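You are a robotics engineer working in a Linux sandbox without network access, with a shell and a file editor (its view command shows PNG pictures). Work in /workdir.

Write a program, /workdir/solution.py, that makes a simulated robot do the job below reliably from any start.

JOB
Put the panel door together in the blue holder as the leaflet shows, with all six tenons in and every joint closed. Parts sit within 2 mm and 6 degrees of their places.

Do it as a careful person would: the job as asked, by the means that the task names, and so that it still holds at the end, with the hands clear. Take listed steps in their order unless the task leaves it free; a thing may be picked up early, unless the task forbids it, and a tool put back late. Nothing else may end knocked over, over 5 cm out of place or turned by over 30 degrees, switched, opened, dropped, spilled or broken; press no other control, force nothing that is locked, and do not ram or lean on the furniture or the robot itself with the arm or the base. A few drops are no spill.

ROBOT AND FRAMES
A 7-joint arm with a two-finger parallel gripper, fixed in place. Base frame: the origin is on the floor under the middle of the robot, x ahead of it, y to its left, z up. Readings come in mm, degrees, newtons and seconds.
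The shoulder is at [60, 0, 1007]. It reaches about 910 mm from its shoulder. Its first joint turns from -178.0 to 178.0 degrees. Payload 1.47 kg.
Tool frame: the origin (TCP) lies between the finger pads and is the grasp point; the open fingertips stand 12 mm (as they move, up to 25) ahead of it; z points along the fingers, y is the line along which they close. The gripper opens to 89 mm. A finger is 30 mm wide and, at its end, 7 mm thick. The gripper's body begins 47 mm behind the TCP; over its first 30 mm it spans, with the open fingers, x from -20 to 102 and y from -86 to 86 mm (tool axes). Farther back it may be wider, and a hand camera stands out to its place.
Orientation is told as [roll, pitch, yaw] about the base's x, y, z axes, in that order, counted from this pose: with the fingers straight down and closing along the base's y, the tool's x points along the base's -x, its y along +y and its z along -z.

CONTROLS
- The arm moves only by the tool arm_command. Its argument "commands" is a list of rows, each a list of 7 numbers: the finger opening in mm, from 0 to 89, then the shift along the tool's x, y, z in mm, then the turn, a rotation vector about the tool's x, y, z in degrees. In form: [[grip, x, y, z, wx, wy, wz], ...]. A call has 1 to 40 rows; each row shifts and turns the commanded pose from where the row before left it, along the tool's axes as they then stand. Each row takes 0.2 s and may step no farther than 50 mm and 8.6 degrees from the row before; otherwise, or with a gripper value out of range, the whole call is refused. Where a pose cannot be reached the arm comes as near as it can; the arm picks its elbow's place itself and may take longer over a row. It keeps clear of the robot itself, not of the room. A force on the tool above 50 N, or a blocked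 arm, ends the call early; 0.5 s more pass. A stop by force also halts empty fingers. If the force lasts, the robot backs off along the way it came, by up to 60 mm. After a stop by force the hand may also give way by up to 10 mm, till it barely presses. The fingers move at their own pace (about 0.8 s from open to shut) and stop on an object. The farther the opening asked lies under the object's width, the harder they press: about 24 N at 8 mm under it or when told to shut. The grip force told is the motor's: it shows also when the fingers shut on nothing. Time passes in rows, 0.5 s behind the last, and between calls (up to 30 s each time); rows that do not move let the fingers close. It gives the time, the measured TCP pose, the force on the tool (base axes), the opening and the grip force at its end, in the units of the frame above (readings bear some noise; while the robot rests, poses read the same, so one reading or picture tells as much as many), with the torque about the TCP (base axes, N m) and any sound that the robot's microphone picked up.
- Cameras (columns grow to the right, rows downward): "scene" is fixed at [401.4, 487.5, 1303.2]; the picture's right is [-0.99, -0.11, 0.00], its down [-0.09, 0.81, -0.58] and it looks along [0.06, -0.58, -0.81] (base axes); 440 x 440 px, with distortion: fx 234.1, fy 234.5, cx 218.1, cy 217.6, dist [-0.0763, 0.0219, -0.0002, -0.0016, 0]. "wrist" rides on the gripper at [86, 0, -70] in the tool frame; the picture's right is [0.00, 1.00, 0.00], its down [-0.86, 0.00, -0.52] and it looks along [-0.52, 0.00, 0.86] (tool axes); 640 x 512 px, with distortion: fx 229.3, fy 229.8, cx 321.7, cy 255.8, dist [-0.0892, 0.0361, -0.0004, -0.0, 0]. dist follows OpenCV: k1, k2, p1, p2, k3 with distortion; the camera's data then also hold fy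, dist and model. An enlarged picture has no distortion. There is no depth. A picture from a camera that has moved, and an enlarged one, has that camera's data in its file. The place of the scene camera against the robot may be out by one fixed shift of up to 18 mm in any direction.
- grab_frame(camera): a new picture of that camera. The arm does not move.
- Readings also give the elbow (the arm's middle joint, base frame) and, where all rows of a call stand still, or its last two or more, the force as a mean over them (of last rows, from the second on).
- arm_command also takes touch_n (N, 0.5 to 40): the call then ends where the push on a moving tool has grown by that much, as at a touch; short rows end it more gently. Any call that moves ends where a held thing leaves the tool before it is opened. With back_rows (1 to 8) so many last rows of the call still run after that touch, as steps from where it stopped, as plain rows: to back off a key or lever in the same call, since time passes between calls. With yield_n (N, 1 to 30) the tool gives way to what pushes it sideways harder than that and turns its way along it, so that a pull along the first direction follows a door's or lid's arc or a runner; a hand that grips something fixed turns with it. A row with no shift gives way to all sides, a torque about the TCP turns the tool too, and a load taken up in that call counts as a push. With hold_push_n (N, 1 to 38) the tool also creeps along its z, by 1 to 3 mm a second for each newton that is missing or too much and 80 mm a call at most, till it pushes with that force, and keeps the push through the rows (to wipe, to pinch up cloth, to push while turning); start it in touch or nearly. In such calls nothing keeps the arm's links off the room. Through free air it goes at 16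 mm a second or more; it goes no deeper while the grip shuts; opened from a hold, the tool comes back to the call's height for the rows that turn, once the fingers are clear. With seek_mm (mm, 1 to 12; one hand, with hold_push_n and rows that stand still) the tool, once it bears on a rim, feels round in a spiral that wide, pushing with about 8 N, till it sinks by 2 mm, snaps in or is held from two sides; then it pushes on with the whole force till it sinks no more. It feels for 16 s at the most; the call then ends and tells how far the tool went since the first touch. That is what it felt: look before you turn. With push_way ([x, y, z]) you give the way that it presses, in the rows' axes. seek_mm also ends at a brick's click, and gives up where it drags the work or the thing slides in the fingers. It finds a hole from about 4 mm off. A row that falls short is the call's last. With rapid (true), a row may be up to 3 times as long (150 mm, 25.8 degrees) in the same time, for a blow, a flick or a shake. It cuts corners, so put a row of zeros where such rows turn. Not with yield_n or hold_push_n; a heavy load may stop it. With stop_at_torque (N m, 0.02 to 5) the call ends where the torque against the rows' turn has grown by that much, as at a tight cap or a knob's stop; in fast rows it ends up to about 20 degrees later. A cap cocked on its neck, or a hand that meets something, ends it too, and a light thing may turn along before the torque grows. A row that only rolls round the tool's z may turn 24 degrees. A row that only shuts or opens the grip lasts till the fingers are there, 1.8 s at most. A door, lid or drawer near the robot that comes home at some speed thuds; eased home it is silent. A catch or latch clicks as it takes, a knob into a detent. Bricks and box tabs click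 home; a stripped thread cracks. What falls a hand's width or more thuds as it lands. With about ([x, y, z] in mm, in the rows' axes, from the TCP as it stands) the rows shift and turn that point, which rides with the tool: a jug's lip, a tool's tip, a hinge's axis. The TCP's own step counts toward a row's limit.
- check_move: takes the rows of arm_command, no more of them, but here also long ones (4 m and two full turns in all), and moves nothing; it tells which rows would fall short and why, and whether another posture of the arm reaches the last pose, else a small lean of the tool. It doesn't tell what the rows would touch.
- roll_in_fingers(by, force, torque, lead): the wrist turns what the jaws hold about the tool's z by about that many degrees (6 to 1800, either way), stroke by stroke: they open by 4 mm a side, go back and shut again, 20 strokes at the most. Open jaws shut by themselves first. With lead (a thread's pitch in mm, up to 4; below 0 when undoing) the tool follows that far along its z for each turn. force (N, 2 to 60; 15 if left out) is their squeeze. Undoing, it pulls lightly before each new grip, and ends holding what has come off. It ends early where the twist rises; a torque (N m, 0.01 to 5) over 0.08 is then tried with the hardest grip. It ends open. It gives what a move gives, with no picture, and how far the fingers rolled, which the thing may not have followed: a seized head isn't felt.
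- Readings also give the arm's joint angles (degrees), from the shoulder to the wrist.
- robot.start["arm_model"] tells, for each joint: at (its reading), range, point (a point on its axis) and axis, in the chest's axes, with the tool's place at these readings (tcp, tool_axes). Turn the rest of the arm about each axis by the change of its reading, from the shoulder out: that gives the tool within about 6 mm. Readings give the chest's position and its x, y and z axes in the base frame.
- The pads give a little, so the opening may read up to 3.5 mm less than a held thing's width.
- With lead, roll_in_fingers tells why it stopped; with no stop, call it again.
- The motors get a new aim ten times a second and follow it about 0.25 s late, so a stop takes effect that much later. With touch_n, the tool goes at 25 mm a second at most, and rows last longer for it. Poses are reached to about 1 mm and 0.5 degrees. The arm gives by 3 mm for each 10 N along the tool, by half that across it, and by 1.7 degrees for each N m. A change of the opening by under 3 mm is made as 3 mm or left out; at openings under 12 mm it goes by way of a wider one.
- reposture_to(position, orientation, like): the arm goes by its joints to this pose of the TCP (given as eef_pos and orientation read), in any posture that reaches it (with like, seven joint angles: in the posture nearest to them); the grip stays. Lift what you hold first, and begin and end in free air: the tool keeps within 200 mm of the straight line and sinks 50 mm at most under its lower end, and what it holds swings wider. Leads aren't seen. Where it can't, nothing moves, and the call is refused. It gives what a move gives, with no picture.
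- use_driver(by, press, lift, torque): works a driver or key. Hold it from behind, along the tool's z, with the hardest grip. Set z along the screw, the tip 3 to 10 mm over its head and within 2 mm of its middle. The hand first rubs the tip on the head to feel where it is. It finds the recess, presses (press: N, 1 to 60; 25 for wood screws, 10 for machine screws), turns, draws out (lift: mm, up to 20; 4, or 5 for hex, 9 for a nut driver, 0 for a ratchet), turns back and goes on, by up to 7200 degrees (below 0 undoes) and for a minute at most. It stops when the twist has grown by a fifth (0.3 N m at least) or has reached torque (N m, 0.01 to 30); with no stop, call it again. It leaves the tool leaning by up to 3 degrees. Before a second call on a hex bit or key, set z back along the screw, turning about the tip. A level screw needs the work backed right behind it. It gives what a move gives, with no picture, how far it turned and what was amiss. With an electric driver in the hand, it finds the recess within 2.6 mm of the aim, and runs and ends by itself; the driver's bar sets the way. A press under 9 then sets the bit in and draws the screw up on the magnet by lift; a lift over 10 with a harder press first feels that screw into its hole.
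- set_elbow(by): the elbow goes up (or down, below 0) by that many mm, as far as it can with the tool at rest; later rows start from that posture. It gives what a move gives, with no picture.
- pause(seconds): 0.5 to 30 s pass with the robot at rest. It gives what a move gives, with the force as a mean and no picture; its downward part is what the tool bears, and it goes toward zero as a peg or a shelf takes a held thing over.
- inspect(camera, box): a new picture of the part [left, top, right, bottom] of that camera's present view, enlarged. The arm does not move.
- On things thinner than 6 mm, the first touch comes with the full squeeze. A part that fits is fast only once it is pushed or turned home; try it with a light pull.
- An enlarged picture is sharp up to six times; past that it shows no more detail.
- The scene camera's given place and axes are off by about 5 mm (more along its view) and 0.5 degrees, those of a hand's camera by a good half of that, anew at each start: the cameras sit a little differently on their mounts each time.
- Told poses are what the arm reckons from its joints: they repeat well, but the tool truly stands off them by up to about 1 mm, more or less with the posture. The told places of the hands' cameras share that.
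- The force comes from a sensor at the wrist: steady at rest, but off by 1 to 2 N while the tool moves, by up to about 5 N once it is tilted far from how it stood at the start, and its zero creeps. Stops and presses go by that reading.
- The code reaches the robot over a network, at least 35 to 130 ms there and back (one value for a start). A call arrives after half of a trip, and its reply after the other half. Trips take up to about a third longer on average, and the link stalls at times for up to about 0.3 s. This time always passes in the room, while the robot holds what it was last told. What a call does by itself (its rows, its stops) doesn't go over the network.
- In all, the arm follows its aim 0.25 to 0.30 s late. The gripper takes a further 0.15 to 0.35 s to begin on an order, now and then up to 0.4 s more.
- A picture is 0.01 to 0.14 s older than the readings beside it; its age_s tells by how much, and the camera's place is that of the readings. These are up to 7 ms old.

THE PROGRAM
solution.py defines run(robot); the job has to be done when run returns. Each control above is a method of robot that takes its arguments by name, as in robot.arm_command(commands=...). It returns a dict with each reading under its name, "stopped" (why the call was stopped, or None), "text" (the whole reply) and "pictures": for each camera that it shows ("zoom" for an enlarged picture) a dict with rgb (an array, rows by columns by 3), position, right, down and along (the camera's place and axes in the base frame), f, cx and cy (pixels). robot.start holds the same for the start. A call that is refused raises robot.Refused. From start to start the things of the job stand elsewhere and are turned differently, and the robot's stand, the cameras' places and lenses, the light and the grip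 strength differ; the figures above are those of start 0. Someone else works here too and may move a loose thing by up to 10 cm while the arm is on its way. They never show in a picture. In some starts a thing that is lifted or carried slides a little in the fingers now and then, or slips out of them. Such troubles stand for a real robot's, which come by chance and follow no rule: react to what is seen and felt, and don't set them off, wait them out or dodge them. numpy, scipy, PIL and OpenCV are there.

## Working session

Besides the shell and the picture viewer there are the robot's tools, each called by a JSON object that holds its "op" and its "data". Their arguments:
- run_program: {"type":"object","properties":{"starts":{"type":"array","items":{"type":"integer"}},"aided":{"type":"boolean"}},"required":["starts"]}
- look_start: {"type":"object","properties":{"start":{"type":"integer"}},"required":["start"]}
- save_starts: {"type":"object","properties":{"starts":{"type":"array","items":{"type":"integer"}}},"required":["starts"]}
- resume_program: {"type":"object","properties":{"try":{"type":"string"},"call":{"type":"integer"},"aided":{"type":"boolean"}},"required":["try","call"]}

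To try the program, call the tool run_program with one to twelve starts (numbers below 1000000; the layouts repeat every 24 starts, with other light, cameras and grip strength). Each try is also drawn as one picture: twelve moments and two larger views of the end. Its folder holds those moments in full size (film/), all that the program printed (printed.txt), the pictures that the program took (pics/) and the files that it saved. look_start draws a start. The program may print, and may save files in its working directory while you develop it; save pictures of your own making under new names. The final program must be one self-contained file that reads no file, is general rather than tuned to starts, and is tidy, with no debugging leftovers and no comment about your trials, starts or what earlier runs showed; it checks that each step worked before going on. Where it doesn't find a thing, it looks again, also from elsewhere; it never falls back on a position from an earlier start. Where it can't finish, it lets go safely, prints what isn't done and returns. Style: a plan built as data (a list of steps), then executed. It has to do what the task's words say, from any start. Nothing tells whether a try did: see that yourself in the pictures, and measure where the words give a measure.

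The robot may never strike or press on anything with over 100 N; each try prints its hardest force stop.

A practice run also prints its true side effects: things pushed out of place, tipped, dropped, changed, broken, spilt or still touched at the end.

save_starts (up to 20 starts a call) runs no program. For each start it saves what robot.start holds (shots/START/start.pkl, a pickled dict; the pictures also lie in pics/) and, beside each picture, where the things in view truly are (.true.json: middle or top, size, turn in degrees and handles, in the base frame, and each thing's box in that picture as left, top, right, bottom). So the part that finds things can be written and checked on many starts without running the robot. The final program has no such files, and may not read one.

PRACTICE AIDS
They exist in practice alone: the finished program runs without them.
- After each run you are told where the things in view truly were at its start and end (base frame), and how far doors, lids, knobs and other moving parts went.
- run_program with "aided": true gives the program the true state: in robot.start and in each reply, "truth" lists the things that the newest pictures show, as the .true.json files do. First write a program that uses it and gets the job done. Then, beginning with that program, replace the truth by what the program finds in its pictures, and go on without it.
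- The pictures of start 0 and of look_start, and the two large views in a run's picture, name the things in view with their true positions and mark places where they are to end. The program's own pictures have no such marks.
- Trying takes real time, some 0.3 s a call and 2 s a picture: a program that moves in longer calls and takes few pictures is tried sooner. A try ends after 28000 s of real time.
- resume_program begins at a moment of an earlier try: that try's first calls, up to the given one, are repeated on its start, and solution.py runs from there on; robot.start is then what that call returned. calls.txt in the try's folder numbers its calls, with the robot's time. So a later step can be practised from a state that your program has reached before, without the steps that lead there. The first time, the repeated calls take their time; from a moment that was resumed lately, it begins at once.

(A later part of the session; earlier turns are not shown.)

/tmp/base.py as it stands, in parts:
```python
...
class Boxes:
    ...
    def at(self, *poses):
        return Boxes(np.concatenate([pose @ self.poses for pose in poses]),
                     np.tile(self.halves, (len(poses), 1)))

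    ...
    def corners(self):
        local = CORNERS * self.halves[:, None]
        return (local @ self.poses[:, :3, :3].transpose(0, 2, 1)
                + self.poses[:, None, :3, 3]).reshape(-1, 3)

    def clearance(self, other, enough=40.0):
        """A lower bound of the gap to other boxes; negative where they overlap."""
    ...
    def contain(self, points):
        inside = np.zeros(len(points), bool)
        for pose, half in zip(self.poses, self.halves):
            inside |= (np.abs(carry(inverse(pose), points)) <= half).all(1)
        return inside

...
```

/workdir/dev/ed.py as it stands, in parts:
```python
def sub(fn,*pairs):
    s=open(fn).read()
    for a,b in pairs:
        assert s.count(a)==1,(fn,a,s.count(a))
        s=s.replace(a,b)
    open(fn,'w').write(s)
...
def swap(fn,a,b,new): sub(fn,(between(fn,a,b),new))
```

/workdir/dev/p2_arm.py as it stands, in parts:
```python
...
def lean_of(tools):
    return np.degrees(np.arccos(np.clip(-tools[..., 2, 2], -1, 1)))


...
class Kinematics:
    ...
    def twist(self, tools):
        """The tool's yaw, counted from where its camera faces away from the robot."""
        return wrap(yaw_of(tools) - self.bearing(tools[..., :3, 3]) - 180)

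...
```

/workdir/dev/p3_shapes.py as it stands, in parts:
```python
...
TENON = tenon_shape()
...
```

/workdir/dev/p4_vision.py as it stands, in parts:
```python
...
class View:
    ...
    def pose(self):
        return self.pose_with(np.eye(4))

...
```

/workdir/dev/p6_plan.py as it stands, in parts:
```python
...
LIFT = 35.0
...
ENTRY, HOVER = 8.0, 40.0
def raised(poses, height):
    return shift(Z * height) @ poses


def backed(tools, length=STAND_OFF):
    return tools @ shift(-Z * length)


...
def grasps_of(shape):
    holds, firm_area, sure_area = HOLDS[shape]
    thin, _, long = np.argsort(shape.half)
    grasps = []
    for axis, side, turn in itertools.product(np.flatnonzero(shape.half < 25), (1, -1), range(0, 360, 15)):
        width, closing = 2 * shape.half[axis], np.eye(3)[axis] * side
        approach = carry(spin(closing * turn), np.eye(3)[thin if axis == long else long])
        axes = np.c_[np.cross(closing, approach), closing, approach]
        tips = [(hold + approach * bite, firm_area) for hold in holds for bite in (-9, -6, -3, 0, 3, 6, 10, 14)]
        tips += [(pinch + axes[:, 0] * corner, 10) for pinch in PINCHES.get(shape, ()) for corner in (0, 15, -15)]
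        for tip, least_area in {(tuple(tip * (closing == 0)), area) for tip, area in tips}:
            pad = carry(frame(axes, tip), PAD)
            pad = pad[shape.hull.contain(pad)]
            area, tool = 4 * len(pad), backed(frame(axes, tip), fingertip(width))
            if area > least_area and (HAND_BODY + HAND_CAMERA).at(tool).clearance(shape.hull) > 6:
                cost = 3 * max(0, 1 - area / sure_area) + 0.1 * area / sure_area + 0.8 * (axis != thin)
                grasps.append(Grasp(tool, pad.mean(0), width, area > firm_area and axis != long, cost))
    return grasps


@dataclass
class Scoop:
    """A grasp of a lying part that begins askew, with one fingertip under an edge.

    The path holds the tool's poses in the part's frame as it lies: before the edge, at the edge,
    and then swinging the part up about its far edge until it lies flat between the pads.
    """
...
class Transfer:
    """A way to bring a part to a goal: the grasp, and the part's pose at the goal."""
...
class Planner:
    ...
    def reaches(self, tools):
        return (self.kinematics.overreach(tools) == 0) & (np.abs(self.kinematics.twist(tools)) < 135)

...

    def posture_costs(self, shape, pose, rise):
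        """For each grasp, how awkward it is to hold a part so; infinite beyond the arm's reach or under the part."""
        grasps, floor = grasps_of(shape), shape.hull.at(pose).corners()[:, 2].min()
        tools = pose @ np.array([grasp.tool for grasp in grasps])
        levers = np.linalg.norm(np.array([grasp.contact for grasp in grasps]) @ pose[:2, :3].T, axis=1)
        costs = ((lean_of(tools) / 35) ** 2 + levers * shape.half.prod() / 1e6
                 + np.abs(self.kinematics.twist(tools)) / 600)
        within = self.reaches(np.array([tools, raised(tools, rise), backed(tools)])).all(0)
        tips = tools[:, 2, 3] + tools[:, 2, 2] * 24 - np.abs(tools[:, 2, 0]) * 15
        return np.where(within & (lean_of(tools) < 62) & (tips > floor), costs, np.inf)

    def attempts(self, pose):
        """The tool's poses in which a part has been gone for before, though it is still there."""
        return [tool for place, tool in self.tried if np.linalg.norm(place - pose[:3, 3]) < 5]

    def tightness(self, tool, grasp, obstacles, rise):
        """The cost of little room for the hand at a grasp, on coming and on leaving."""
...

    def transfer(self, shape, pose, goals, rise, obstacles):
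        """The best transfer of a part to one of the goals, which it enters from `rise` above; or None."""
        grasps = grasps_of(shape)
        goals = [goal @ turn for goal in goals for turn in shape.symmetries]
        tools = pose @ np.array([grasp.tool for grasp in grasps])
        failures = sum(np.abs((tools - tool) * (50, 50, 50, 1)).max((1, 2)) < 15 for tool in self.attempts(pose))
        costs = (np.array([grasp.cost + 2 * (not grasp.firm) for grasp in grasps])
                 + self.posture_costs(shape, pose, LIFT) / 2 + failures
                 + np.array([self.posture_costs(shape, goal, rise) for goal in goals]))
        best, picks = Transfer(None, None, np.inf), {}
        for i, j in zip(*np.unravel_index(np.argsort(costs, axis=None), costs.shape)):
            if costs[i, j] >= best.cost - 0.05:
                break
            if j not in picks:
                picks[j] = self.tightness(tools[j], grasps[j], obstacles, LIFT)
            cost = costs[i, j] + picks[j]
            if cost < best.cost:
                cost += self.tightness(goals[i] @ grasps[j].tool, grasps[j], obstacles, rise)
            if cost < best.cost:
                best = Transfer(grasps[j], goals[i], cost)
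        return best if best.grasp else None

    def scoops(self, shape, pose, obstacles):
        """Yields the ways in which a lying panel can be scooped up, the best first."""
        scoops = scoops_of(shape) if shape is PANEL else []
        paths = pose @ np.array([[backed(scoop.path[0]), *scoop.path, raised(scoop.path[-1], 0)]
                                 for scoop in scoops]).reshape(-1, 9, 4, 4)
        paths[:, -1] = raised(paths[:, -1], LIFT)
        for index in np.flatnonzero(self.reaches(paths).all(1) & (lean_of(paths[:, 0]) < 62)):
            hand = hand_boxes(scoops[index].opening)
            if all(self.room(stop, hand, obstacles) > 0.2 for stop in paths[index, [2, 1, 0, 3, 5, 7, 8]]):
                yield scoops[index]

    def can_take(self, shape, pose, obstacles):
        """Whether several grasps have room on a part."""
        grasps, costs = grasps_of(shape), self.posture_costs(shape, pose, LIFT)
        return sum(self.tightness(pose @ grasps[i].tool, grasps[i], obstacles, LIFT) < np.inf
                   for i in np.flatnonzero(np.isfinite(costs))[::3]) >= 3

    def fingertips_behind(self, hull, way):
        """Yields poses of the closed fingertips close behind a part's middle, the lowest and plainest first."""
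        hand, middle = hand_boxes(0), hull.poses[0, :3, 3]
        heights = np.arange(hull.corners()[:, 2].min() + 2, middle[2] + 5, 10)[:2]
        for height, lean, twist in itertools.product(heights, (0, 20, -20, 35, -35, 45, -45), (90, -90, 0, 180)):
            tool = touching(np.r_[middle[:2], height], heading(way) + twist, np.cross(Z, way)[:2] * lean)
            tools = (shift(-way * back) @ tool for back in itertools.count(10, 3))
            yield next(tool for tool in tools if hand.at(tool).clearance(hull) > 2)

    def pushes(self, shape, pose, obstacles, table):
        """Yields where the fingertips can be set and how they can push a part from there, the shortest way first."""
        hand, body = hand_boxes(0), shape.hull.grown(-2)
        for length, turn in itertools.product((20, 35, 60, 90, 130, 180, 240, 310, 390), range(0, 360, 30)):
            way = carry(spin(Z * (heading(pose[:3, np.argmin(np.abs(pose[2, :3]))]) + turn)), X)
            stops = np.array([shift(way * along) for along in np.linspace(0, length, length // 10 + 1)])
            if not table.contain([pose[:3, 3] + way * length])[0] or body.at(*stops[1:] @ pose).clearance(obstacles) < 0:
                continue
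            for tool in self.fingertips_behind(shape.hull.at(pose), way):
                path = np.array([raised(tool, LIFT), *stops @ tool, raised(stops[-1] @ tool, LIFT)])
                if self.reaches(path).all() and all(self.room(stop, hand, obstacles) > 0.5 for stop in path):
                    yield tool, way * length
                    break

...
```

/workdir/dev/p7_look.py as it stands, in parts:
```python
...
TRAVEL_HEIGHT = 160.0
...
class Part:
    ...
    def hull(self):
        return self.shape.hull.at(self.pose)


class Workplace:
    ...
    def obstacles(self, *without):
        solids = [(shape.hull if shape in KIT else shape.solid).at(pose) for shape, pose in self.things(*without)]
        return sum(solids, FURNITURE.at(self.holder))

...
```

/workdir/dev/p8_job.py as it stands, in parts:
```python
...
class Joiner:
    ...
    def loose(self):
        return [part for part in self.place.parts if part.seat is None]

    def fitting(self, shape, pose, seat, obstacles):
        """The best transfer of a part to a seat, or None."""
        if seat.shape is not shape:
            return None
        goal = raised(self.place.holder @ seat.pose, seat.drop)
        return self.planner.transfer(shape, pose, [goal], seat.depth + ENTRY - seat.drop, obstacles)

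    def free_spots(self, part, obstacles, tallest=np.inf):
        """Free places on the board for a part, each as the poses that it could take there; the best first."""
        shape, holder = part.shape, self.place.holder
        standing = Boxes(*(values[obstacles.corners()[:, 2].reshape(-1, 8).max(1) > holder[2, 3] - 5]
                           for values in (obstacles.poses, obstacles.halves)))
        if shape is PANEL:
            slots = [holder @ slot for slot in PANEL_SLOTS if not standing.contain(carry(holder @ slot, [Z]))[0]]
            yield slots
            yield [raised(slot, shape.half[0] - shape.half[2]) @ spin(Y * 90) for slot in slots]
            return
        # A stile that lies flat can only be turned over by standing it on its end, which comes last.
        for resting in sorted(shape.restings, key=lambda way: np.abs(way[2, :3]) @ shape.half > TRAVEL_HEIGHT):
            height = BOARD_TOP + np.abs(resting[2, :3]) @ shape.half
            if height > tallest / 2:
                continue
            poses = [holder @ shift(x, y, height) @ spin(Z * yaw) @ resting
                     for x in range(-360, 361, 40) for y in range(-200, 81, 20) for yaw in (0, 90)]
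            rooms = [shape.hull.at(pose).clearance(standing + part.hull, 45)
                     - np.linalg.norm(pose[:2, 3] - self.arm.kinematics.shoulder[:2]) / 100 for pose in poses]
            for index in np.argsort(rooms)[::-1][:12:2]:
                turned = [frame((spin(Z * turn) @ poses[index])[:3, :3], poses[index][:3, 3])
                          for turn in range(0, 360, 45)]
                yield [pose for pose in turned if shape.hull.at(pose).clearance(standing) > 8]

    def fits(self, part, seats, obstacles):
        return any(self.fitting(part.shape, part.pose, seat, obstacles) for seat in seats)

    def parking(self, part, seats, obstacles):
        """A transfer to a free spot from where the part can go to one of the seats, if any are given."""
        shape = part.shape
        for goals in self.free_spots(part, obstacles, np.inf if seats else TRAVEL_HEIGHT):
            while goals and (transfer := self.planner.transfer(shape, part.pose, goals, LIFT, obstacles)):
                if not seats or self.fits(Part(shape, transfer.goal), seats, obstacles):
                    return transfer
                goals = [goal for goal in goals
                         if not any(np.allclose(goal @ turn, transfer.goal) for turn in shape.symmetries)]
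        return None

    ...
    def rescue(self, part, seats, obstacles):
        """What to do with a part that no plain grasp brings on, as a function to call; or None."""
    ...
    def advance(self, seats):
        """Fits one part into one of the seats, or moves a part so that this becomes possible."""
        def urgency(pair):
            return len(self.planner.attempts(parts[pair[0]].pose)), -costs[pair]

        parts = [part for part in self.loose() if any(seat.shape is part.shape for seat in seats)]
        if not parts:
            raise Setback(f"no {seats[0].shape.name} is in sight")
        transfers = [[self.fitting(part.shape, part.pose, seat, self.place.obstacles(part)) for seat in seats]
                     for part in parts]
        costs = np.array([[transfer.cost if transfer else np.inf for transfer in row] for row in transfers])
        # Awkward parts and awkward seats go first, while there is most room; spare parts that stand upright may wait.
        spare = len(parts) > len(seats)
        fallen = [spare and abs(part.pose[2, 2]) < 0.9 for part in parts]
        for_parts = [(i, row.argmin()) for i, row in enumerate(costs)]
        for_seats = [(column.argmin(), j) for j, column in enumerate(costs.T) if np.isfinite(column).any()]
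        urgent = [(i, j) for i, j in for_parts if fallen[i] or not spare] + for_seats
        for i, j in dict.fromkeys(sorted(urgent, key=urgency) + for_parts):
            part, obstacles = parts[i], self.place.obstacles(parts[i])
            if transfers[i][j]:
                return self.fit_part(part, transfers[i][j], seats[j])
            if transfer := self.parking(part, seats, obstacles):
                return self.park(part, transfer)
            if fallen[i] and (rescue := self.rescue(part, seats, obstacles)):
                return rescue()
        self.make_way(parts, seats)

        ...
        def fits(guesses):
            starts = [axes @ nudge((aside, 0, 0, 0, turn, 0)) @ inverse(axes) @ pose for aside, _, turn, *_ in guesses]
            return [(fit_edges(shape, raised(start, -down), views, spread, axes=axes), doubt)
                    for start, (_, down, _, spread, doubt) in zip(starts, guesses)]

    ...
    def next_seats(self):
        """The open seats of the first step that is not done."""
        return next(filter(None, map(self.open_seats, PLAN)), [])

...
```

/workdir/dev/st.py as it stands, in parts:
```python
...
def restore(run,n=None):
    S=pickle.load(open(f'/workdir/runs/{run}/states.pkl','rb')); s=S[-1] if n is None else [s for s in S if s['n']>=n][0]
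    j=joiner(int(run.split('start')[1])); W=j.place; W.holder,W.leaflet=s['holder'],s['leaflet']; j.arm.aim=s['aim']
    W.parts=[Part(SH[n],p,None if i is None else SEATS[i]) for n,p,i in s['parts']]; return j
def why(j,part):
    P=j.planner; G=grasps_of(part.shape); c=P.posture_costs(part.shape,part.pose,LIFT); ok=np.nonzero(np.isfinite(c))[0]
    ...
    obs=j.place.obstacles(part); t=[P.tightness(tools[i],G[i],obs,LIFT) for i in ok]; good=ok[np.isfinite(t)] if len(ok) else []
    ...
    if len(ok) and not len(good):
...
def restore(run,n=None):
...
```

```bash
cd /workdir/dev; cat st.py; cat t8.py; cat t14.py
```

```text
from off import *
class R:
    class Refused(Exception): pass
SH={s.name:s for s in KIT}; SEATS=[q for st in PLAN for q in st.seats]
def joiner(start):
    r=R(); r.start=pickle.load(open(f'/workdir/shots/{start%24}/start.pkl','rb')); return Joiner(r)
def restore(run,n=None):
    S=pickle.load(open(f'/workdir/runs/{run}/states.pkl','rb')); s=S[-1] if n is None else [s for s in S if s['n']>=n][0]
    j=joiner(int(run.split('start')[1])); W=j.place; W.holder,W.leaflet=s['holder'],s['leaflet']; j.arm.aim=s['aim']
    W.parts=[Part(SH[n],p,None if i is None else SEATS[i]) for n,p,i in s['parts']]; return j
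def why(j,part):
    P=j.planner; G=grasps_of(part.shape); c=P.posture_costs(part.shape,part.pose,LIFT); ok=np.nonzero(np.isfinite(c))[0]
    tools=part.pose@np.array([g.tool for g in G]); print(part.shape.name,part.pose[:3,3],'long axis',part.pose[:3,2],'grasps',len(G),'lean ok',(lean_of(tools)<62).sum(),'reach ok',len(ok))
    obs=j.place.obstacles(part); t=[P.tightness(tools[i],G[i],obs,LIFT) for i in ok]; good=ok[np.isfinite(t)] if len(ok) else []
    print('  free',len(good),sorted(set((int(G[i].width),int(lean_of(tools[i]))) for i in good)))
    if len(ok) and not len(good):
        best=max(ok,key=lambda i:P.room(tools[i],hand_boxes(G[i].opening),obs)); print('  best room',P.room(tools[best],hand_boxes(G[best].opening),obs),G[best].width,lean_of(tools[best]))
        print('  ',[(s.name,round(hand_boxes(G[best].opening).at(tools[best]).clearance(s.solid.at(p)),1)) for s,p in j.place.things(part) if hand_boxes(G[best].opening).at(tools[best]).clearance(s.solid.at(p))<3])
def view_at(j,run,call,opening=89):
    fn=pic_files(run)[call]; d=json.load(open(fn[:-4]+'.json')); d['rgb']=cv2.imread(fn)[:,:,::-1].copy(); d['call']=call
    F=first_meta(run); told=frame(np.c_[d['right'],d['down'],d['along']],d['position'])
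    if d['rgb'].shape[:2]==(512,640) and 'dist' in d: tool=told@F
    else:
        m=[v for f in run_fits(run) for v in f['views'] if v[0].get('call')==call]; return run_view(run,*m[0],j.camera)
    return View(d,tool,opening,j.camera)
@cache
def first_meta(run):
    m,tool,_=run_fits(run)[0]['views'][0]; return inverse(frame(np.c_[m['right'],m['down'],m['along']],m['position']))@tool
def wide_calls(run,a,b): return [int(l.split()[0]) for l in open(f'/workdir/runs/{run}/calls.txt') if 'grab_frame' in l and a<=int(l.split()[0])<=b]
_restore=restore
def restore(run,n=None):
    S=pickle.load(open(f'/workdir/runs/{run}/states.pkl','rb')); s=S[-1] if n is None else [s for s in S if s['n']>=n][0]
    j=_restore(run,n); j.camera.mount=s['mount']; j.camera.board_tint=s['tint']; return j
def crop(v,p,r=30,scale=4):
    u=v.project(np.array([p],float))[0].round().astype(int); im=np.pad(v.rgb,((r,r),(r,r),(0,0)))
    u=np.clip(u,0,np.array(v.rgb.shape[1::-1])-1); c=im[u[1]:u[1]+2*r,u[0]:u[0]+2*r]
    return cv2.resize((255*(c[:,:,::-1]/255.)**0.7).astype(np.uint8),None,fx=scale,fy=scale,interpolation=cv2.INTER_CUBIC)
def dry(j):
    j.fit_part=lambda p,t,s: print('  FIT',p.shape.name,t.grasp.width,lean_of(p.pose@t.grasp.tool).round(),lean_of(t.tool).round(),t.grasp.contact,'%.1f'%t.cost)
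    j.park=lambda p,t: print('  PARK',p.shape.name,t.grasp.width,lean_of(p.pose@t.grasp.tool).round(),lean_of(t.tool).round(),t.goal[:3,3],t.goal[2,:3],'%.1f'%t.cost)
    j.scoop_up=lambda p,c,g: print('  SCOOP',c.grasp.contact,'open %.1f lean %.0f'%(c.opening,lean_of(p.pose@c.path[0])),(p.pose@c.path[1])[:3,3],(p.pose@c.path[1])[:3,2],g[:3,3])
    j.push=lambda p,t,w: print('  PUSH',p.shape.name,lean_of(t).round(),w)
    t0=time.time()
    try: j.advance(j.next_seats())
    except Setback as e:
        if 'dragged' not in str(e): print('  ',e,'%.0fs'%(time.time()-t0))
exec(open('/workdir/dev/off.py').read()); exec(open('truth.py').read())
M=pickle.load(open('mounts2.pkl','rb'))
class R:
    class Refused(Exception): pass
def tpose(t,s):
    c=t['centre']; n=t['name']
    if 'stile' in n: return STILE,shift(c)@spin(Z*t['yaw'])@spin(X*t['tilt'])
    if 'tenon' in n: return TENON,shift(c)@spin(Z*t['yaw'])
    if 'panel' in n: return PANEL,shift(c)@spin(Z*t['yaw'])@spin(X*2.4)
    sh=END_RAIL if 'end' in n else MIDDLE_RAIL
    if t['tilt']<5: return sh,shift(c[0],c[1],t['foot_top_z'][0]+62.5)@spin(Z*t['yaw'])
    if c[2]==750: return sh,shift(c)@spin(Z*t['yaw'])@spin(X*90)
    return sh,shift(c)@spin(Z*t['yaw'])@spin(Y*t['tilt'])
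def desc(j,part,tr):
    k=j.arm.kinematics; a=part.pose@tr.grasp.tool; b=tr.tool
    qa,qb=k.elbow_up(a),k.elbow_up(b)
    bad=''.join('!IK' for q,p in ((qa,a),(qb,b)) if distance(k.forward(q)[0],p)[0]>1)
    return '%s%s w%d l%d/%d t%d/%d c%.1f%s'%(part.shape.name[:3],tr.grasp.contact.round().astype(int)[::2],tr.grasp.width,lean_of(a)+.5,lean_of(b)+.5,k.twist(a),k.twist(b),tr.cost,bad)
for s in [int(a) for a in sys.argv[1:]] or range(24):
    r=R(); r.start=pickle.load(open(f'/workdir/shots/{s}/start.pkl','rb')); j=Joiner(r); W=j.place; T=true_things(s); t0=time.time()
    up=[t for t in T if 'stile' in t['name'] and t['tilt']>90][0]['centre']
    W.holder=shift(up[0]+170,up[1],759)@spin(Z*-90)
    W.leaflet=M[s][2] if s in M else W.holder@shift(-40,150,-19)
    W.parts=[Part(*tpose(t,s)) for t in T if any(k in t['name'] for k in ('stile','tenon','panel','rail'))]
    log=[]; j.arm.aim=W.stations()[0]; j.arm.gap=j.arm.opening=30
    def go(p,load):
        W.load=load; path=W.route_to(p)
        if path is None: log.append('NOROUTE')
        j.arm.aim=p
    def move(part,tr,rise,seat):
        d=desc(j,part,tr)
        if tr.cost>1.2 or '!' in d or not seat: log.append(('' if seat else 'PARK ')+d)
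        j.arm.gap=j.arm.opening=tr.grasp.opening
        t=part.pose@tr.grasp.tool; go(backed(t),Boxes()); W.parts.remove(part); j.arm.aim=raised(t,LIFT); j.arm.gap=tr.grasp.width; j.arm.opening=0
        go(W.planner.within_reach(raised(tr.tool,rise)),part.shape.hull.at(inverse(tr.grasp.tool))); j.arm.aim=backed(tr.tool); W.parts.append(Part(part.shape,raised(tr.goal,-seat.drop if seat else 0),seat))
    j.fit_part=lambda part,tr,seat:move(part,tr,seat.depth+HOVER-seat.drop,seat)
    j.park=lambda part,tr:move(part,tr,LIFT,None)
    try:
        for it in range(20):
            seats=next(filter(None,map(j.open_seats,PLAN)),None)
            if not seats: break
            j.advance(seats)
        else: log.append('LOOP')
    except Setback as e: log.append('FAIL '+str(e))
    print(s,'%.0fs'%(time.time()-t0),' | '.join(log),flush=True)
from st import *
for a in sys.argv[1:]:
    run,n=a.split(':'); j=restore(run,int(n)); t0=time.time()
    for k in range(3):
        done=[]
        dry(j)
        break
    print(a,'%.0fs'%(time.time()-t0))
```

```bash
cd /workdir/dev; export PYTHONPATH=.:$PYTHONPATH; cat > t15.py <<'E'
from st import *
import cProfile,pstats
j=restore('029_start107',177); seats=j.next_seats()
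parts=[p for p in j.loose() if p.shape is TENON]
for p in parts: print(p.pose[:3,3],p.pose[2,:3])
p=[p for p in parts if abs(p.pose[2,2])<0.9][0]
obs=j.place.obstacles(p)
print(len(grasps_of(TENON)))
pr=cProfile.Profile(); pr.enable(); t0=time.time(); r=j.parking(p,seats,obs); pr.disable(); print(r,time.time()-t0)
pstats.Stats(pr).sort_stats('cumtime').print_stats(16)
why(j,p)
E
python t15.py 2>&1 | tail -45; sed -n 60,154p p1_geom.py
```

```text
[525.8  364.79 766.84] [-0.  0.  1.]
[525.87 414.93 766.77] [-0.  0.  1.]
[470.72 364.68 766.74] [0. 0. 1.]
[513.05 418.62 779.53] [ 0. -0.  1.]
[561.03 273.13 753.2 ] [-0. -1.  0.]
5366
None 28.54731273651123
         12224452 function calls in 28.547 seconds

   Ordered by: cumulative time
   List reduced from 148 to 16 due to restriction <16>

   ncalls  tottime  percall  cumtime  percall filename:lineno(function)
        1    0.016    0.016   28.547   28.547 /workdir/dev/p8_job.py:108(parking)
       84    0.280    0.003   27.891    0.332 /workdir/dev/p6_plan.py:158(transfer)
     5525    0.084    0.000   14.184    0.003 /workdir/dev/p6_plan.py:147(tightness)
     1140    1.534    0.001   13.119    0.012 /workdir/dev/p6_plan.py:132(posture_costs)
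    23555    0.130    0.000   12.041    0.001 /workdir/dev/p6_plan.py:128(room)
    25409    2.024    0.000    6.240    0.000 /workdir/dev/p1_geom.py:123(clearance)
   186168    6.103    0.000    6.103    0.000 {built-in method numpy.array}
    23555    0.326    0.000    5.238    0.000 /workdir/dev/p2_arm.py:90(forearm)
     1140    0.059    0.000    4.179    0.004 /workdir/dev/p6_plan.py:125(reaches)
     1140    0.183    0.000    3.099    0.003 /workdir/dev/p2_arm.py:85(overreach)
    24695    1.647    0.000    2.993    0.000 /workdir/dev/p2_arm.py:79(wrist)
      150    0.000    0.000    2.957    0.020 {built-in method builtins.any}
       24    0.000    0.000    2.928    0.122 /workdir/dev/p8_job.py:105(fits)
       72    0.000    0.000    2.928    0.041 /workdir/dev/p8_job.py:106(<genexpr>)
       48    0.021    0.000    2.928    0.061 /workdir/dev/p8_job.py:74(fitting)


tenon [561.03 273.13 753.2 ] long axis [ 0.84 -0.54  0.  ] grasps 5366 lean ok 620 reach ok 62
  free 26 [(20, 0), (20, 14), (20, 15), (20, 29), (36, 0), (36, 14), (36, 15), (36, 30)]


def distance(first, second):
    """How far two poses lie apart, in mm and in degrees."""
    step = difference(first, second)
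    return np.linalg.norm(step[:3]), np.linalg.norm(step[3:])


def carry(pose, points):
    return np.asarray(points, float) @ pose[:3, :3].T + pose[:3, 3]


def unit(vectors):
    return vectors / np.maximum(np.linalg.norm(vectors, axis=-1, keepdims=True), 1e-9)


def wrap(angle):
    return (angle + 180) % 360 - 180


def heading(vectors):
    return np.degrees(np.arctan2(vectors[..., 1], vectors[..., 0]))


def angle_between(first, second):
    return np.degrees(np.arccos(np.clip(unit(first) @ unit(second), -1, 1)))


def slab_passage(start, rays, half):
    """How far along each ray it enters and leaves a box that lies round the origin."""
    near, far = (-half - start) / (rays + 1e-9), (half - start) / (rays + 1e-9)
    return np.minimum(near, far).max(-1), np.maximum(near, far).min(-1)


class Boxes:
    """A solid made of boxes."""

    def __init__(self, poses=(), halves=()):
        self.poses = np.reshape(poses, (-1, 4, 4))
        self.halves = np.reshape(halves, (-1, 3))

    @classmethod
    def spanning(cls, *spans):
        """Boxes from spans (x0, x1, y0, y1, z0, z1)."""
        spans = np.array(spans, float).reshape(-1, 3, 2)
        return cls([shift(middle) for middle in spans.mean(2)], np.ptp(spans, axis=2) / 2)

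    def __add__(self, other):
        return Boxes(np.concatenate([self.poses, other.poses]),
                     np.concatenate([self.halves, other.halves]))

    def at(self, *poses):
        return Boxes(np.concatenate([pose @ self.poses for pose in poses]),
                     np.tile(self.halves, (len(poses), 1)))

    def grown(self, margin):
        return Boxes(self.poses, np.maximum(self.halves + margin, 0.01))

    def corners(self):
        local = CORNERS * self.halves[:, None]
        return (local @ self.poses[:, :3, :3].transpose(0, 2, 1)
                + self.poses[:, None, :3, 3]).reshape(-1, 3)

    def clearance(self, other, enough=40.0):
        """A lower bound of the gap to other boxes; negative where they overlap."""
        apart = other.poses[None, :, :3, 3] - self.poses[:, None, :3, 3]
        own, their = ((np.abs(b.poses[:, :3, :3]) @ b.halves[..., None])[..., 0]
                      for b in (self, other))
        i, j = np.nonzero((np.abs(apart) - own[:, None] - their[None]).max(2) < enough)
        if not len(i):
            return enough
        a = self.poses[i, :3, :3].transpose(0, 2, 1)
        b = other.poses[j, :3, :3].transpose(0, 2, 1)
        axes = np.concatenate([a, b, unit(np.cross(a[:, :, None], b[:, None])).reshape(-1, 9, 3)], 1)
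        reach = (np.abs(axes @ a.transpose(0, 2, 1)) @ self.halves[i, :, None]
                 + np.abs(axes @ b.transpose(0, 2, 1)) @ other.halves[j, :, None])
        gaps = (np.abs(axes @ apart[i, j, :, None]) - reach)[..., 0]
        gaps[np.linalg.norm(axes, axis=2) < 0.5] = -np.inf
        return min(enough, gaps.max(1).min())

    def contain(self, points):
        inside = np.zeros(len(points), bool)
        for pose, half in zip(self.poses, self.halves):
            inside |= (np.abs(carry(inverse(pose), points)) <= half).all(1)
        return inside

    def hide(self, points, eye):
        """Which points cannot be seen from the eye."""
        hidden = np.zeros(len(points), bool)
        for pose, half in zip(self.poses, self.halves):
            enter, leave = slab_passage(carry(inverse(pose), eye), (points - eye) @ pose[:3, :3], half)
            hidden |= (enter < leave) & (enter < 1) & (leave > 0)
        return hidden
```

```bash
cd /workdir/dev; export PYTHONPATH=.:$PYTHONPATH; cp -r /workdir/dev /workdir/dev_bak_029; cat ed.py; grep -n "posture_costs\|\.transfer(\|grasps_of" *.py | grep -v "^p6"; sed -n 55,110p p2_arm.py; sed -n 1,144p p3_shapes.py
```

```text
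def sub(fn,*pairs):
    s=open(fn).read()
    for a,b in pairs:
        assert s.count(a)==1,(fn,a,s.count(a))
        s=s.replace(a,b)
    open(fn,'w').write(s)
def between(fn,a,b):
    s=open(fn).read(); i=s.index(a); return s[i:s.index(b,i) if b else None]
def swap(fn,a,b,new): sub(fn,(between(fn,a,b),new))
p8_job.py:79:        return self.planner.transfer(shape, pose, [goal], seat.depth + ENTRY - seat.drop, obstacles)
p8_job.py:112:            while goals and (transfer := self.planner.transfer(shape, part.pose, goals, LIFT, obstacles)):
st.py:12:    P=j.planner; G=grasps_of(part.shape); c=P.posture_costs(part.shape,part.pose,LIFT); ok=np.nonzero(np.isfinite(c))[0]
t15.py:8:print(len(grasps_of(TENON)))

class Kinematics:
    """What the arm can reach, from the model that the robot tells."""

    def __init__(self, start):
        model = start["arm_model"]
        chest = frame(np.transpose(start["chest axes"]), start["chest position"])
        self.rest = np.array(model["at"])
        self.limits = np.array(model["range"])
        self.points = carry(chest, model["point"])
        self.axes = unit(np.array(model["axis"]) @ chest[:3, :3].T)
        self.tool = chest @ frame(np.transpose(model["tool_axes"]), model["tcp"])
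        self.shoulder, elbow, wrist = self.points[[1, 3, 5]]
        self.span = np.linalg.norm(elbow - self.shoulder) + np.linalg.norm(wrist - elbow)
        wrist = carry(inverse(self.tool), wrist)
        self.wrist_back, self.wrist_aside = -wrist[2], np.linalg.norm(wrist[:2])

    def bearing(self, places):
        return heading(places[..., :2] - self.shoulder[:2])

    def twist(self, tools):
        """The tool's yaw, counted from where its camera faces away from the robot."""
        return wrap(yaw_of(tools) - self.bearing(tools[..., :3, 3]) - 180)

    def wrist(self, tools):
        along = tools[..., :3, 2]
        hub = tools[..., :3, 3] - along * self.wrist_back
        inward = self.shoulder - hub
        return hub + unit(inward - along * (inward * along).sum(-1, keepdims=True)) * self.wrist_aside

    def overreach(self, tools):
        """How much too far from the shoulder the wrist would be; below zero, how much too near."""
        length = np.linalg.norm(self.wrist(tools) - self.shoulder, axis=-1)
        return length - np.clip(length, 225, self.span - 12)

    def forearm(self, pose):
        """A box around the wrist and the near half of the forearm."""
        wrist = self.wrist(pose)
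        along = unit(self.shoulder + Z * 100 - wrist)
        across = unit(np.cross(Z, along))
        axes = np.c_[along, across, np.cross(along, across)]
        return Boxes(frame(axes, wrist + along * 70), (120, 70, 52))

    def forward(self, joints):
        chain, points, axes = np.eye(4), [], []
        for point, axis, angle in zip(self.points, self.axes, joints - self.rest):
            points.append(carry(chain, point))
            axes.append(chain[:3, :3] @ axis)
            chain = chain @ shift(point) @ spin(axis * angle) @ shift(-point)
        return chain @ self.tool, np.array(points), np.array(axes)

    def elbow_up(self, pose):
        """Joint angles that reach the pose with the elbow on top."""
        joints = np.array([self.bearing(pose[:3, 3]), 20, 0, 90, 0, 70, -self.twist(pose)], float)
        for _ in range(60):
            tool, points, axes = self.forward(joints)
# ---------------------------------------------------------------- the kit

def ring(*corners):
    return list(zip(corners, corners[1:] + corners[:1]))


def oblong(x0, x1, y0, y1):
    return [(x0, y0), (x1, y0), (x1, y1), (x0, y1)]


def rim(outline, z):
    return ring(*[(x, y, z) for x, y in outline])


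def prism(outline, z0, z1):
    """The edges of an upright prism."""
    return rim(outline, z0) + rim(outline, z1) + [((x, y, z0), (x, y, z1)) for x, y in outline]


def blocks(spans):
    return [edge for span in spans for edge in prism(oblong(*span[:4]), *span[4:])]


def centred(*halves):
    return [(-x, x, -y, y, -z, z) for x, y, z in halves]


class Shape:
    """A thing's edges and solid, its colour, and the half turns that leave it the same."""

    def __init__(self, name, edges, solid, colour=None, half_turns=()):
        self.name, self.colour = name, colour
        self.edges = np.array(edges, float)
        self.solid = solid if isinstance(solid, Boxes) else Boxes.spanning(*solid)
        self.half = np.abs(self.edges).max((0, 1))
        self.hull = Boxes(np.eye(4), self.half)
        self.symmetries = [np.eye(4)] + [spin(axis * 180) for axis in half_turns]

    def only(self, edges, solid=None):
        return Shape(self.name, edges, solid or self.solid, self.colour)

    @cached_property
    def plain(self):
        """The shape without its grooves and mortises."""
        return self if self.colour == "pale" else self.only(blocks(centred(self.half)), self.hull)

    @cached_property
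    def restings(self):
        """The different ways in which it can rest on one of its faces."""
        ways = []
        for way in RESTING + [spin(X * 180) @ way for way in RESTING]:
            if not any(np.allclose((way @ turn)[2], other[2]) for turn in self.symmetries for other in ways):
                ways.append(way)
        return ways


RESTING = [np.eye(4), spin(Y * 90), spin(X * 90)]
JOINT_SPACING = 150.0
BOARD_TOP, TABLE_TOP = -10.0, -19.0
STILE_SLOTS = [edge for x0, x1, y in [(-160.2, -139.8, 4.2), (-137.7, -12.3, 3.5), (-10.2, 10.2, 4.2),
                                      (12.3, 137.7, 3.5), (139.8, 160.2, 4.2)]
               for edge in rim(oblong(x0, x1, -y, y), 20)]
RAIL_GROOVE = [edge for y in (-3.5, 3.5)
               for edge in ring((12.3, y, -62.5), (20, y, -62.5), (20, y, 62.5), (12.3, y, 62.5))[:3]]


def rail_shape(name, both_grooved):
    grooved = [(20, -10), (20, -3.5), (12.3, -3.5), (12.3, 3.5), (20, 3.5), (20, 10)]
    other = grooved if both_grooved else [(20, -10), (20, 10)]
    mortise = oblong(-10.2, 10.2, -4.2, 4.2)
    edges = prism(grooved + [(-x, -y) for x, y in other], -62.5, 62.5) + rim(mortise, 62.5) + rim(mortise, -62.5)
    spans = [(-20, 20, 3.5, 10, -62.5, 62.5), (-20, 20, -10, -3.5, -62.5, 62.5),
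             (-12.3 if both_grooved else -20, 12.3, -10, 10, -62.5, 62.5)]
    return Shape(name, edges, spans, "brown", [X, Y, Z] if both_grooved else [X])


def tenon_shape():
    def octagon(x, y, cut):
        half = [(x, cut - y), (x, y - cut), (x - cut, y), (cut - x, y)]
        return half + [(-a, -b) for a, b in half]

    tip = octagon(8.8, 2.8, 1.3)
    edges = prism(octagon(10, 4, 2), -16, 16) + rim(tip, 18) + rim(tip, -18)
    spans = centred((10, 2, 16), (9, 3, 16), (8, 4, 16), (8.8, 1.5, 18), (7.5, 2.8, 18))
    return Shape("tenon", edges, spans, "pale", [X, Y, Z])


def panel_shape():
    tip = oblong(-59.8, 59.8, -1.8, 1.8)
    edges = prism(oblong(-61, 61, -3, 3), -67, 67) + rim(tip, 69) + rim(tip, -69)
    return Shape("panel", edges, centred((61, 3, 67), (59.8, 1.8, 69)), "pale", [X, Y, Z])


def holder_shape():
    spans = [(-185, 185, -40, 40, BOARD_TOP, 0)]
    for end in (1, -1):
        spans += [(end * 170.7, end * 180.5, -18, 18, 0, 14)]
        spans += [(end * 90, end * 150, side * 10.7, side * 18.5, 0, 17.5) for side in (1, -1)]
    return Shape("holder", blocks(spans), spans, "blue")


def leaflet_shape():
    """Its origin lies on the table, under the middle of the sheet's lower edge."""
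    print_marks = [edge for span in [(8.5, 192, 25, 64.5), (16, 184.3, 40, 49.5), (-210, 210, 0, 300)]
                   for edge in rim(oblong(*span), 0)]
    solid = Boxes.spanning((-210, 210, 0, 300, -4, 0)).at(LEAFLET_FACE) + Boxes.spanning((-210, 210, 1, 193, 0, 4))
    return Shape("leaflet", carry(LEAFLET_FACE, print_marks), solid)


# The parts board and its racks are told in the holder's frame.
BOARD_SPAN = (-390, 390, -225, 105, TABLE_TOP, BOARD_TOP)
RACK_SPANS = [(-332, -268, -86, 86, BOARD_TOP, 10), (-357, -213, -201, -114, BOARD_TOP, 2),
              (250, 270, -150, 4, BOARD_TOP, 12), (330, 350, -150, 4, BOARD_TOP, 12)]
LEVELS = sorted({TABLE_TOP, BOARD_TOP, 0.0, *(span[5] for span in RACK_SPANS)})
TENON_SOCKETS = [shift(x, y, 8) for y in (-130, -185) for x in (-235, -285, -335)]
PANEL_SLOTS = [shift(300, y, 59) for y in (-23, -123)]
LEAFLET_FACE = shift(0, 0, 5.7) @ spin(X * 60)
LEAFLET_MARK = carry(LEAFLET_FACE, (100, 45, 0))

STILE = Shape("stile", blocks(centred((170, 10, 20))) + STILE_SLOTS, centred((170, 10, 20)), "brown", [Z])
END_RAIL = rail_shape("end rail", False)
MIDDLE_RAIL = rail_shape("middle rail", True)
TENON = tenon_shape()
PANEL = panel_shape()
HOLDER = holder_shape()
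LEAFLET = leaflet_shape()
RACKS = Shape("racks", blocks(RACK_SPANS), RACK_SPANS, "pale")
BOARD = Shape("parts board", blocks([BOARD_SPAN]), [BOARD_SPAN])
FINGERS = Shape("open fingers", [
    edge for side in (1, -1) for edge in np.array([
        ((15.65, 51.87, -6), (15.65, 51.87, 6)), ((15.49, 47.3, 10.35), (15.49, 50.7, 10.35)),
        ((-8, 44.4, 10.49), (10, 44.4, 10.49)), ((-14.13, 44.4, -21), (-14.13, 44.4, 5))]) * (1, side, 1)], [])


def assembly(things):
    """One shape out of several, each given with its pose."""
    solid = sum((shape.solid.at(pose) for shape, pose in things), Boxes())
    edges = np.concatenate([carry(pose, shape.edges) for shape, pose in things])
    return Shape("assembly", edges, solid)


FIXTURES = assembly([(shape, np.eye(4)) for shape in (HOLDER, RACKS, BOARD)])
```

```bash
cd /workdir/dev; export PYTHONPATH=.:$PYTHONPATH; cat > e_.py <<'E'
from ed import *
swap('p6_plan.py','    def posture_costs(','    def attempts(','''    def posture_costs(self, shape, grasps, pose, rise):
        """For each grasp, how awkward it is to hold a part so; infinite beyond the arm's reach or under the part."""
        floor, tools = shape.hull.at(pose).corners()[:, 2].min(), tools_of(grasps, pose)
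        levers = np.linalg.norm(np.reshape([grasp.contact for grasp in grasps], (-1, 3)) @ pose[:2, :3].T, axis=1)
        costs = ((lean_of(tools) / 35) ** 2 + levers * shape.half.prod() / 1e6
                 + np.abs(self.kinematics.twist(tools)) / 600)
        within = self.reaches(np.array([tools, raised(tools, rise), backed(tools)])).all(0)
        tips = tools[:, 2, 3] + tools[:, 2, 2] * 24 - np.abs(tools[:, 2, 0]) * 15
        return np.where(within & (lean_of(tools) < 62) & (tips > floor), costs, np.inf)

    def grasps_in_reach(self, shape, pose):
        return list(itertools.compress(
            grasps_of(shape), np.isfinite(self.posture_costs(shape, grasps_of(shape), pose, LIFT))))

''')
swap('p6_plan.py','    def transfer(','    def scoops(','''    def mover(self, shape, pose, obstacles):
        """A function that gives a part's best transfer to one of some goals, entered from `rise` above; or None."""
        @cache
        def cramped(index):
            return self.tightness(tools[index], grasps[index], obstacles, LIFT)

        def transfer(goals, rise):
            goals = [goal @ turn for goal in goals for turn in shape.symmetries]
            costs = taking + np.array([self.posture_costs(shape, grasps, goal, rise) for goal in goals])
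            best = Transfer(None, None, np.inf)
            for i, j in zip(*np.unravel_index(np.argsort(costs, axis=None), costs.shape)):
                if costs[i, j] >= best.cost - 0.05:
                    break
                cost = costs[i, j] + cramped(j)
                if cost < best.cost:
                    cost += self.tightness(goals[i] @ grasps[j].tool, grasps[j], obstacles, rise)
                if cost < best.cost:
                    best = Transfer(grasps[j], goals[i], cost)
            return best if best.grasp else None

        grasps = self.grasps_in_reach(shape, pose)
        tools = tools_of(grasps, pose)
        failures = sum(np.abs((tools - tool) * (50, 50, 50, 1)).max((1, 2)) < 15 for tool in self.attempts(pose))
        taking = (np.array([grasp.cost + 2 * (not grasp.firm) for grasp in grasps])
                  + self.posture_costs(shape, grasps, pose, LIFT) / 2 + failures)
        return transfer

''')
swap('p6_plan.py','    def can_take(','    def fingertips_behind(','''    def can_take(self, shape, pose, obstacles):
        """Whether several grasps have room on a part."""
        return sum(self.tightness(pose @ grasp.tool, grasp, obstacles, LIFT) < np.inf
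                   for grasp in self.grasps_in_reach(shape, pose)[::3]) >= 3

''')
sub('p6_plan.py',('''    return grasps


@dataclass
class Scoop''','''    return grasps


def tools_of(grasps, pose):
    return pose @ np.reshape([grasp.tool for grasp in grasps], (-1, 4, 4))


@dataclass
class Scoop'''),
('''            if not table.contain([pose[:3, 3] + way * length])[0] or body.at(*stops[1:] @ pose).clearance(obstacles) < 0:
''','''            track = stops[1:] @ pose
            if not table.contain(track[:, :3, 3])[-1] or body.at(*track).clearance(obstacles) < 0:
'''))
swap('p8_job.py','    def fitting(','    def free_spots(','''    def fittings(self, part, seats, obstacles):
        """Yields for each seat the part's best transfer to it, or None."""
        transfer = self.planner.mover(part.shape, part.pose, obstacles)
        for seat in seats:
            goal = raised(self.place.holder @ seat.pose, seat.drop)
            yield transfer([goal], seat.depth + ENTRY - seat.drop) if seat.shape is part.shape else None

''')
sub('p8_job.py',('''        return any(self.fitting(part.shape, part.pose, seat, obstacles) for seat in seats)''','''        return any(self.fittings(part, seats, obstacles))'''),
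('''        shape = part.shape
        for goals in self.free_spots(part, obstacles, np.inf if seats else TRAVEL_HEIGHT):
            while goals and (transfer := self.planner.transfer(shape, part.pose, goals, LIFT, obstacles)):
''','''        shape, move_to = part.shape, self.planner.mover(part.shape, part.pose, obstacles)
        for goals in self.free_spots(part, obstacles, np.inf if seats else TRAVEL_HEIGHT):
            while goals and (transfer := move_to(goals, LIFT)):
'''),
('''        transfers = [[self.fitting(part.shape, part.pose, seat, self.place.obstacles(part)) for seat in seats]
                     for part in parts]
''','''        transfers = [list(self.fittings(part, seats, self.place.obstacles(part))) for part in parts]
'''))
sub('st.py',("c=P.posture_costs(part.shape,part.pose,LIFT)","c=P.posture_costs(part.shape,G,part.pose,LIFT)"))
E
python e_.py; grep -n "fitting(" *.py; python t15.py 2>&1 | tail -32
```

```text
e_.py:68:swap('p8_job.py','    def fitting(','    def free_spots(','''    def fittings(self, part, seats, obstacles):
e_.py:76:sub('p8_job.py',('''        return any(self.fitting(part.shape, part.pose, seat, obstacles) for seat in seats)''','''        return any(self.fittings(part, seats, obstacles))'''),
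e_.py:84:('''        transfers = [[self.fitting(part.shape, part.pose, seat, self.place.obstacles(part)) for seat in seats]
[525.87 414.93 766.77] [-0.  0.  1.]
[470.72 364.68 766.74] [0. 0. 1.]
[513.05 418.62 779.53] [ 0. -0.  1.]
[561.03 273.13 753.2 ] [-0. -1.  0.]
5366
None 12.836058378219604
         10194252 function calls in 12.836 seconds

   Ordered by: cumulative time
   List reduced from 158 to 16 due to restriction <16>

   ncalls  tottime  percall  cumtime  percall filename:lineno(function)
        1    0.001    0.001   12.836   12.836 /workdir/dev/p8_job.py:108(parking)
       84    0.048    0.001   12.004    0.143 /workdir/dev/p6_plan.py:171(transfer)
     4204    0.058    0.000   11.622    0.003 /workdir/dev/p6_plan.py:154(tightness)
    19760    0.094    0.000   10.013    0.001 /workdir/dev/p6_plan.py:132(room)
    21614    1.606    0.000    5.069    0.000 /workdir/dev/p1_geom.py:123(clearance)
    19760    0.255    0.000    4.477    0.000 /workdir/dev/p2_arm.py:90(forearm)
     8408    0.022    0.000    1.304    0.000 /workdir/dev/p2_arm.py:25(hand_boxes)
     8408    0.065    0.000    1.100    0.000 /workdir/dev/p2_arm.py:17(finger_boxes)
   220228    1.082    0.000    1.082    0.000 {method 'reduce' of 'numpy.ufunc' objects}
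    81691    0.347    0.000    1.060    0.000 /workdir/dev/p1_geom.py:72(unit)
     8408    0.112    0.000    1.005    0.000 /workdir/dev/p1_geom.py:101(spanning)
    95089    0.186    0.000    0.829    0.000 /workdir/dev/p1_geom.py:97(__init__)


tenon [561.03 273.13 753.2 ] long axis [ 0.84 -0.54  0.  ] grasps 5366 lean ok 620 reach ok 62
  free 26 [(20, 0), (20, 14), (20, 15), (20, 29), (36, 0), (36, 14), (36, 15), (36, 30)]
```

```bash
cd /workdir/dev; export PYTHONPATH=.:$PYTHONPATH; cat > t16.py <<'E'
from st import *
j=restore('029_start107',177); seats=j.next_seats(); print([s.pose[:3,3] for s in seats], j.place.holder[:3,3])
parts=[p for p in j.loose() if p.shape is TENON]
p=[p for p in parts if abs(p.pose[2,2])<0.9][0]
obs=j.place.obstacles(p); P=j.planner
mv=P.mover(TENON,p.pose,obs)
for goals in j.free_spots(p,obs):
    t0=time.time(); t=mv(goals,LIFT)
    print(len(goals), goals[0][:3,3] if goals else None, goals[0][2,:3] if goals else None, t and (t.grasp.width,lean_of(t.tool).round(),t.grasp.firm), '%.1f'%(time.time()-t0))
    if goals:
        print('   fits',[int(j.fits(Part(TENON,g),seats,obs)) for g in goals], '%.1f'%(time.time()-t0))
t0=time.time(); print(j.parking(p,seats,obs),time.time()-t0)
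t0=time.time(); print(j.rescue(p,seats,obs),time.time()-t0)
E
python t16.py 2>&1 | tail -45
```

```text
[array([-150. ,    0. ,   39.5]), array([ 0. ,  0. , 39.5])] [655.58 130.66 758.88]
8 [ 455.81 -109.53  766.88] [ 0. -0.  1.] None 0.0
   fits [1, 1, 1, 1, 1, 1, 1, 1] 3.8
8 [ 455.88 -189.53  766.88] [ 0. -0.  1.] None 0.0
   fits [1, 1, 1, 1, 1, 1, 1, 1] 3.9
8 [555.69  10.56 766.88] [-0. -0.  1.] None 0.0
   fits [1, 1, 1, 1, 1, 1, 1, 1] 2.0
8 [555.73 -29.44 766.88] [-0. -0.  1.] None 0.0
   fits [1, 1, 1, 1, 1, 1, 1, 1] 2.0
8 [555.66  50.56 766.88] [ 0. -0.  1.] None 0.0
   fits [1, 1, 1, 1, 1, 1, 1, 1] 1.7
8 [555.62  90.56 766.88] [-0. -0.  1.] None 0.0
   fits [1, 1, 1, 1, 1, 1, 1, 1] 1.7
8 [ 455.81 -109.53  758.88] [-1. -0.  0.] None 0.0
   fits [1, 0, 0, 1, 1, 0, 0, 1] 0.9
8 [ 455.88 -189.53  758.88] [-1. -0.  0.] None 0.0
   fits [1, 0, 0, 1, 1, 0, 0, 1] 1.0
8 [555.69  10.56 758.88] [-1. -0.  0.] None 0.0
   fits [1, 1, 1, 0, 1, 1, 1, 0] 1.0
8 [555.66  50.56 758.88] [-1. -0.  0.] None 0.0
   fits [1, 1, 1, 0, 1, 1, 1, 0] 1.1
8 [555.58 130.56 758.88] [-1. -0.  0.] None 0.0
   fits [1, 1, 1, 0, 1, 1, 1, 0] 1.0
8 [ 715.85 -149.29  758.88] [-1. -0.  0.] None 0.0
   fits [1, 0, 0, 0, 1, 0, 0, 0] 0.6
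8 [555.69  10.56 752.88] [-0.  1.  0.] (np.float64(20.0), np.float64(0.0), False) 0.6
   fits [0, 0, 0, 0, 0, 0, 0, 0] 0.8
8 [555.66  50.56 752.88] [-0.  1.  0.] (np.float64(20.0), np.float64(0.0), False) 0.5
   fits [0, 0, 0, 0, 0, 0, 0, 0] 0.6
8 [555.58 130.56 752.88] [-0.  1.  0.] (np.float64(20.0), np.float64(0.0), False) 0.4
   fits [0, 0, 0, 0, 0, 0, 0, 0] 0.6
8 [ 715.85 -149.29  752.88] [-0.  1.  0.] (np.float64(20.0), np.float64(0.0), False) 0.4
   fits [0, 0, 0, 0, 0, 0, 0, 0] 0.5
8 [ 735.85 -149.27  752.88] [-0.  1.  0.] (np.float64(20.0), np.float64(0.0), False) 0.4
   fits [0, 0, 0, 0, 0, 0, 0, 0] 0.6
8 [ 715.92 -229.29  752.88] [-0.  1.  0.] (np.float64(20.0), np.float64(0.0), False) 0.3
   fits [0, 0, 0, 0, 0, 0, 0, 0] 0.4
None 8.63818883895874
functools.partial(<bound method Joiner.push of <off.Joiner object at 0x7f896d1ebe00>>, Part(shape=<off.Shape object at 0x7f896c2783e0>, pose=array([[ -0.54,   0.  ,   0.84, 561.03],
       [ -0.84,   0.  ,  -0.54, 273.13],
       [ -0.  ,  -1.  ,   0.  , 753.2 ],
       [  0.  ,   0.  ,   0.  ,   1.  ]]), seat=None), array([[ -0.05,  -1.  ,   0.  , 530.06],
       [ -1.  ,   0.05,   0.  , 274.54],
       [  0.  ,   0.  ,  -1.  , 775.67],
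       [  0.  ,   0.  ,   0.  ,   1.  ]]), array([34.96, -1.59,  0.  ])) 78.56643915176392
```

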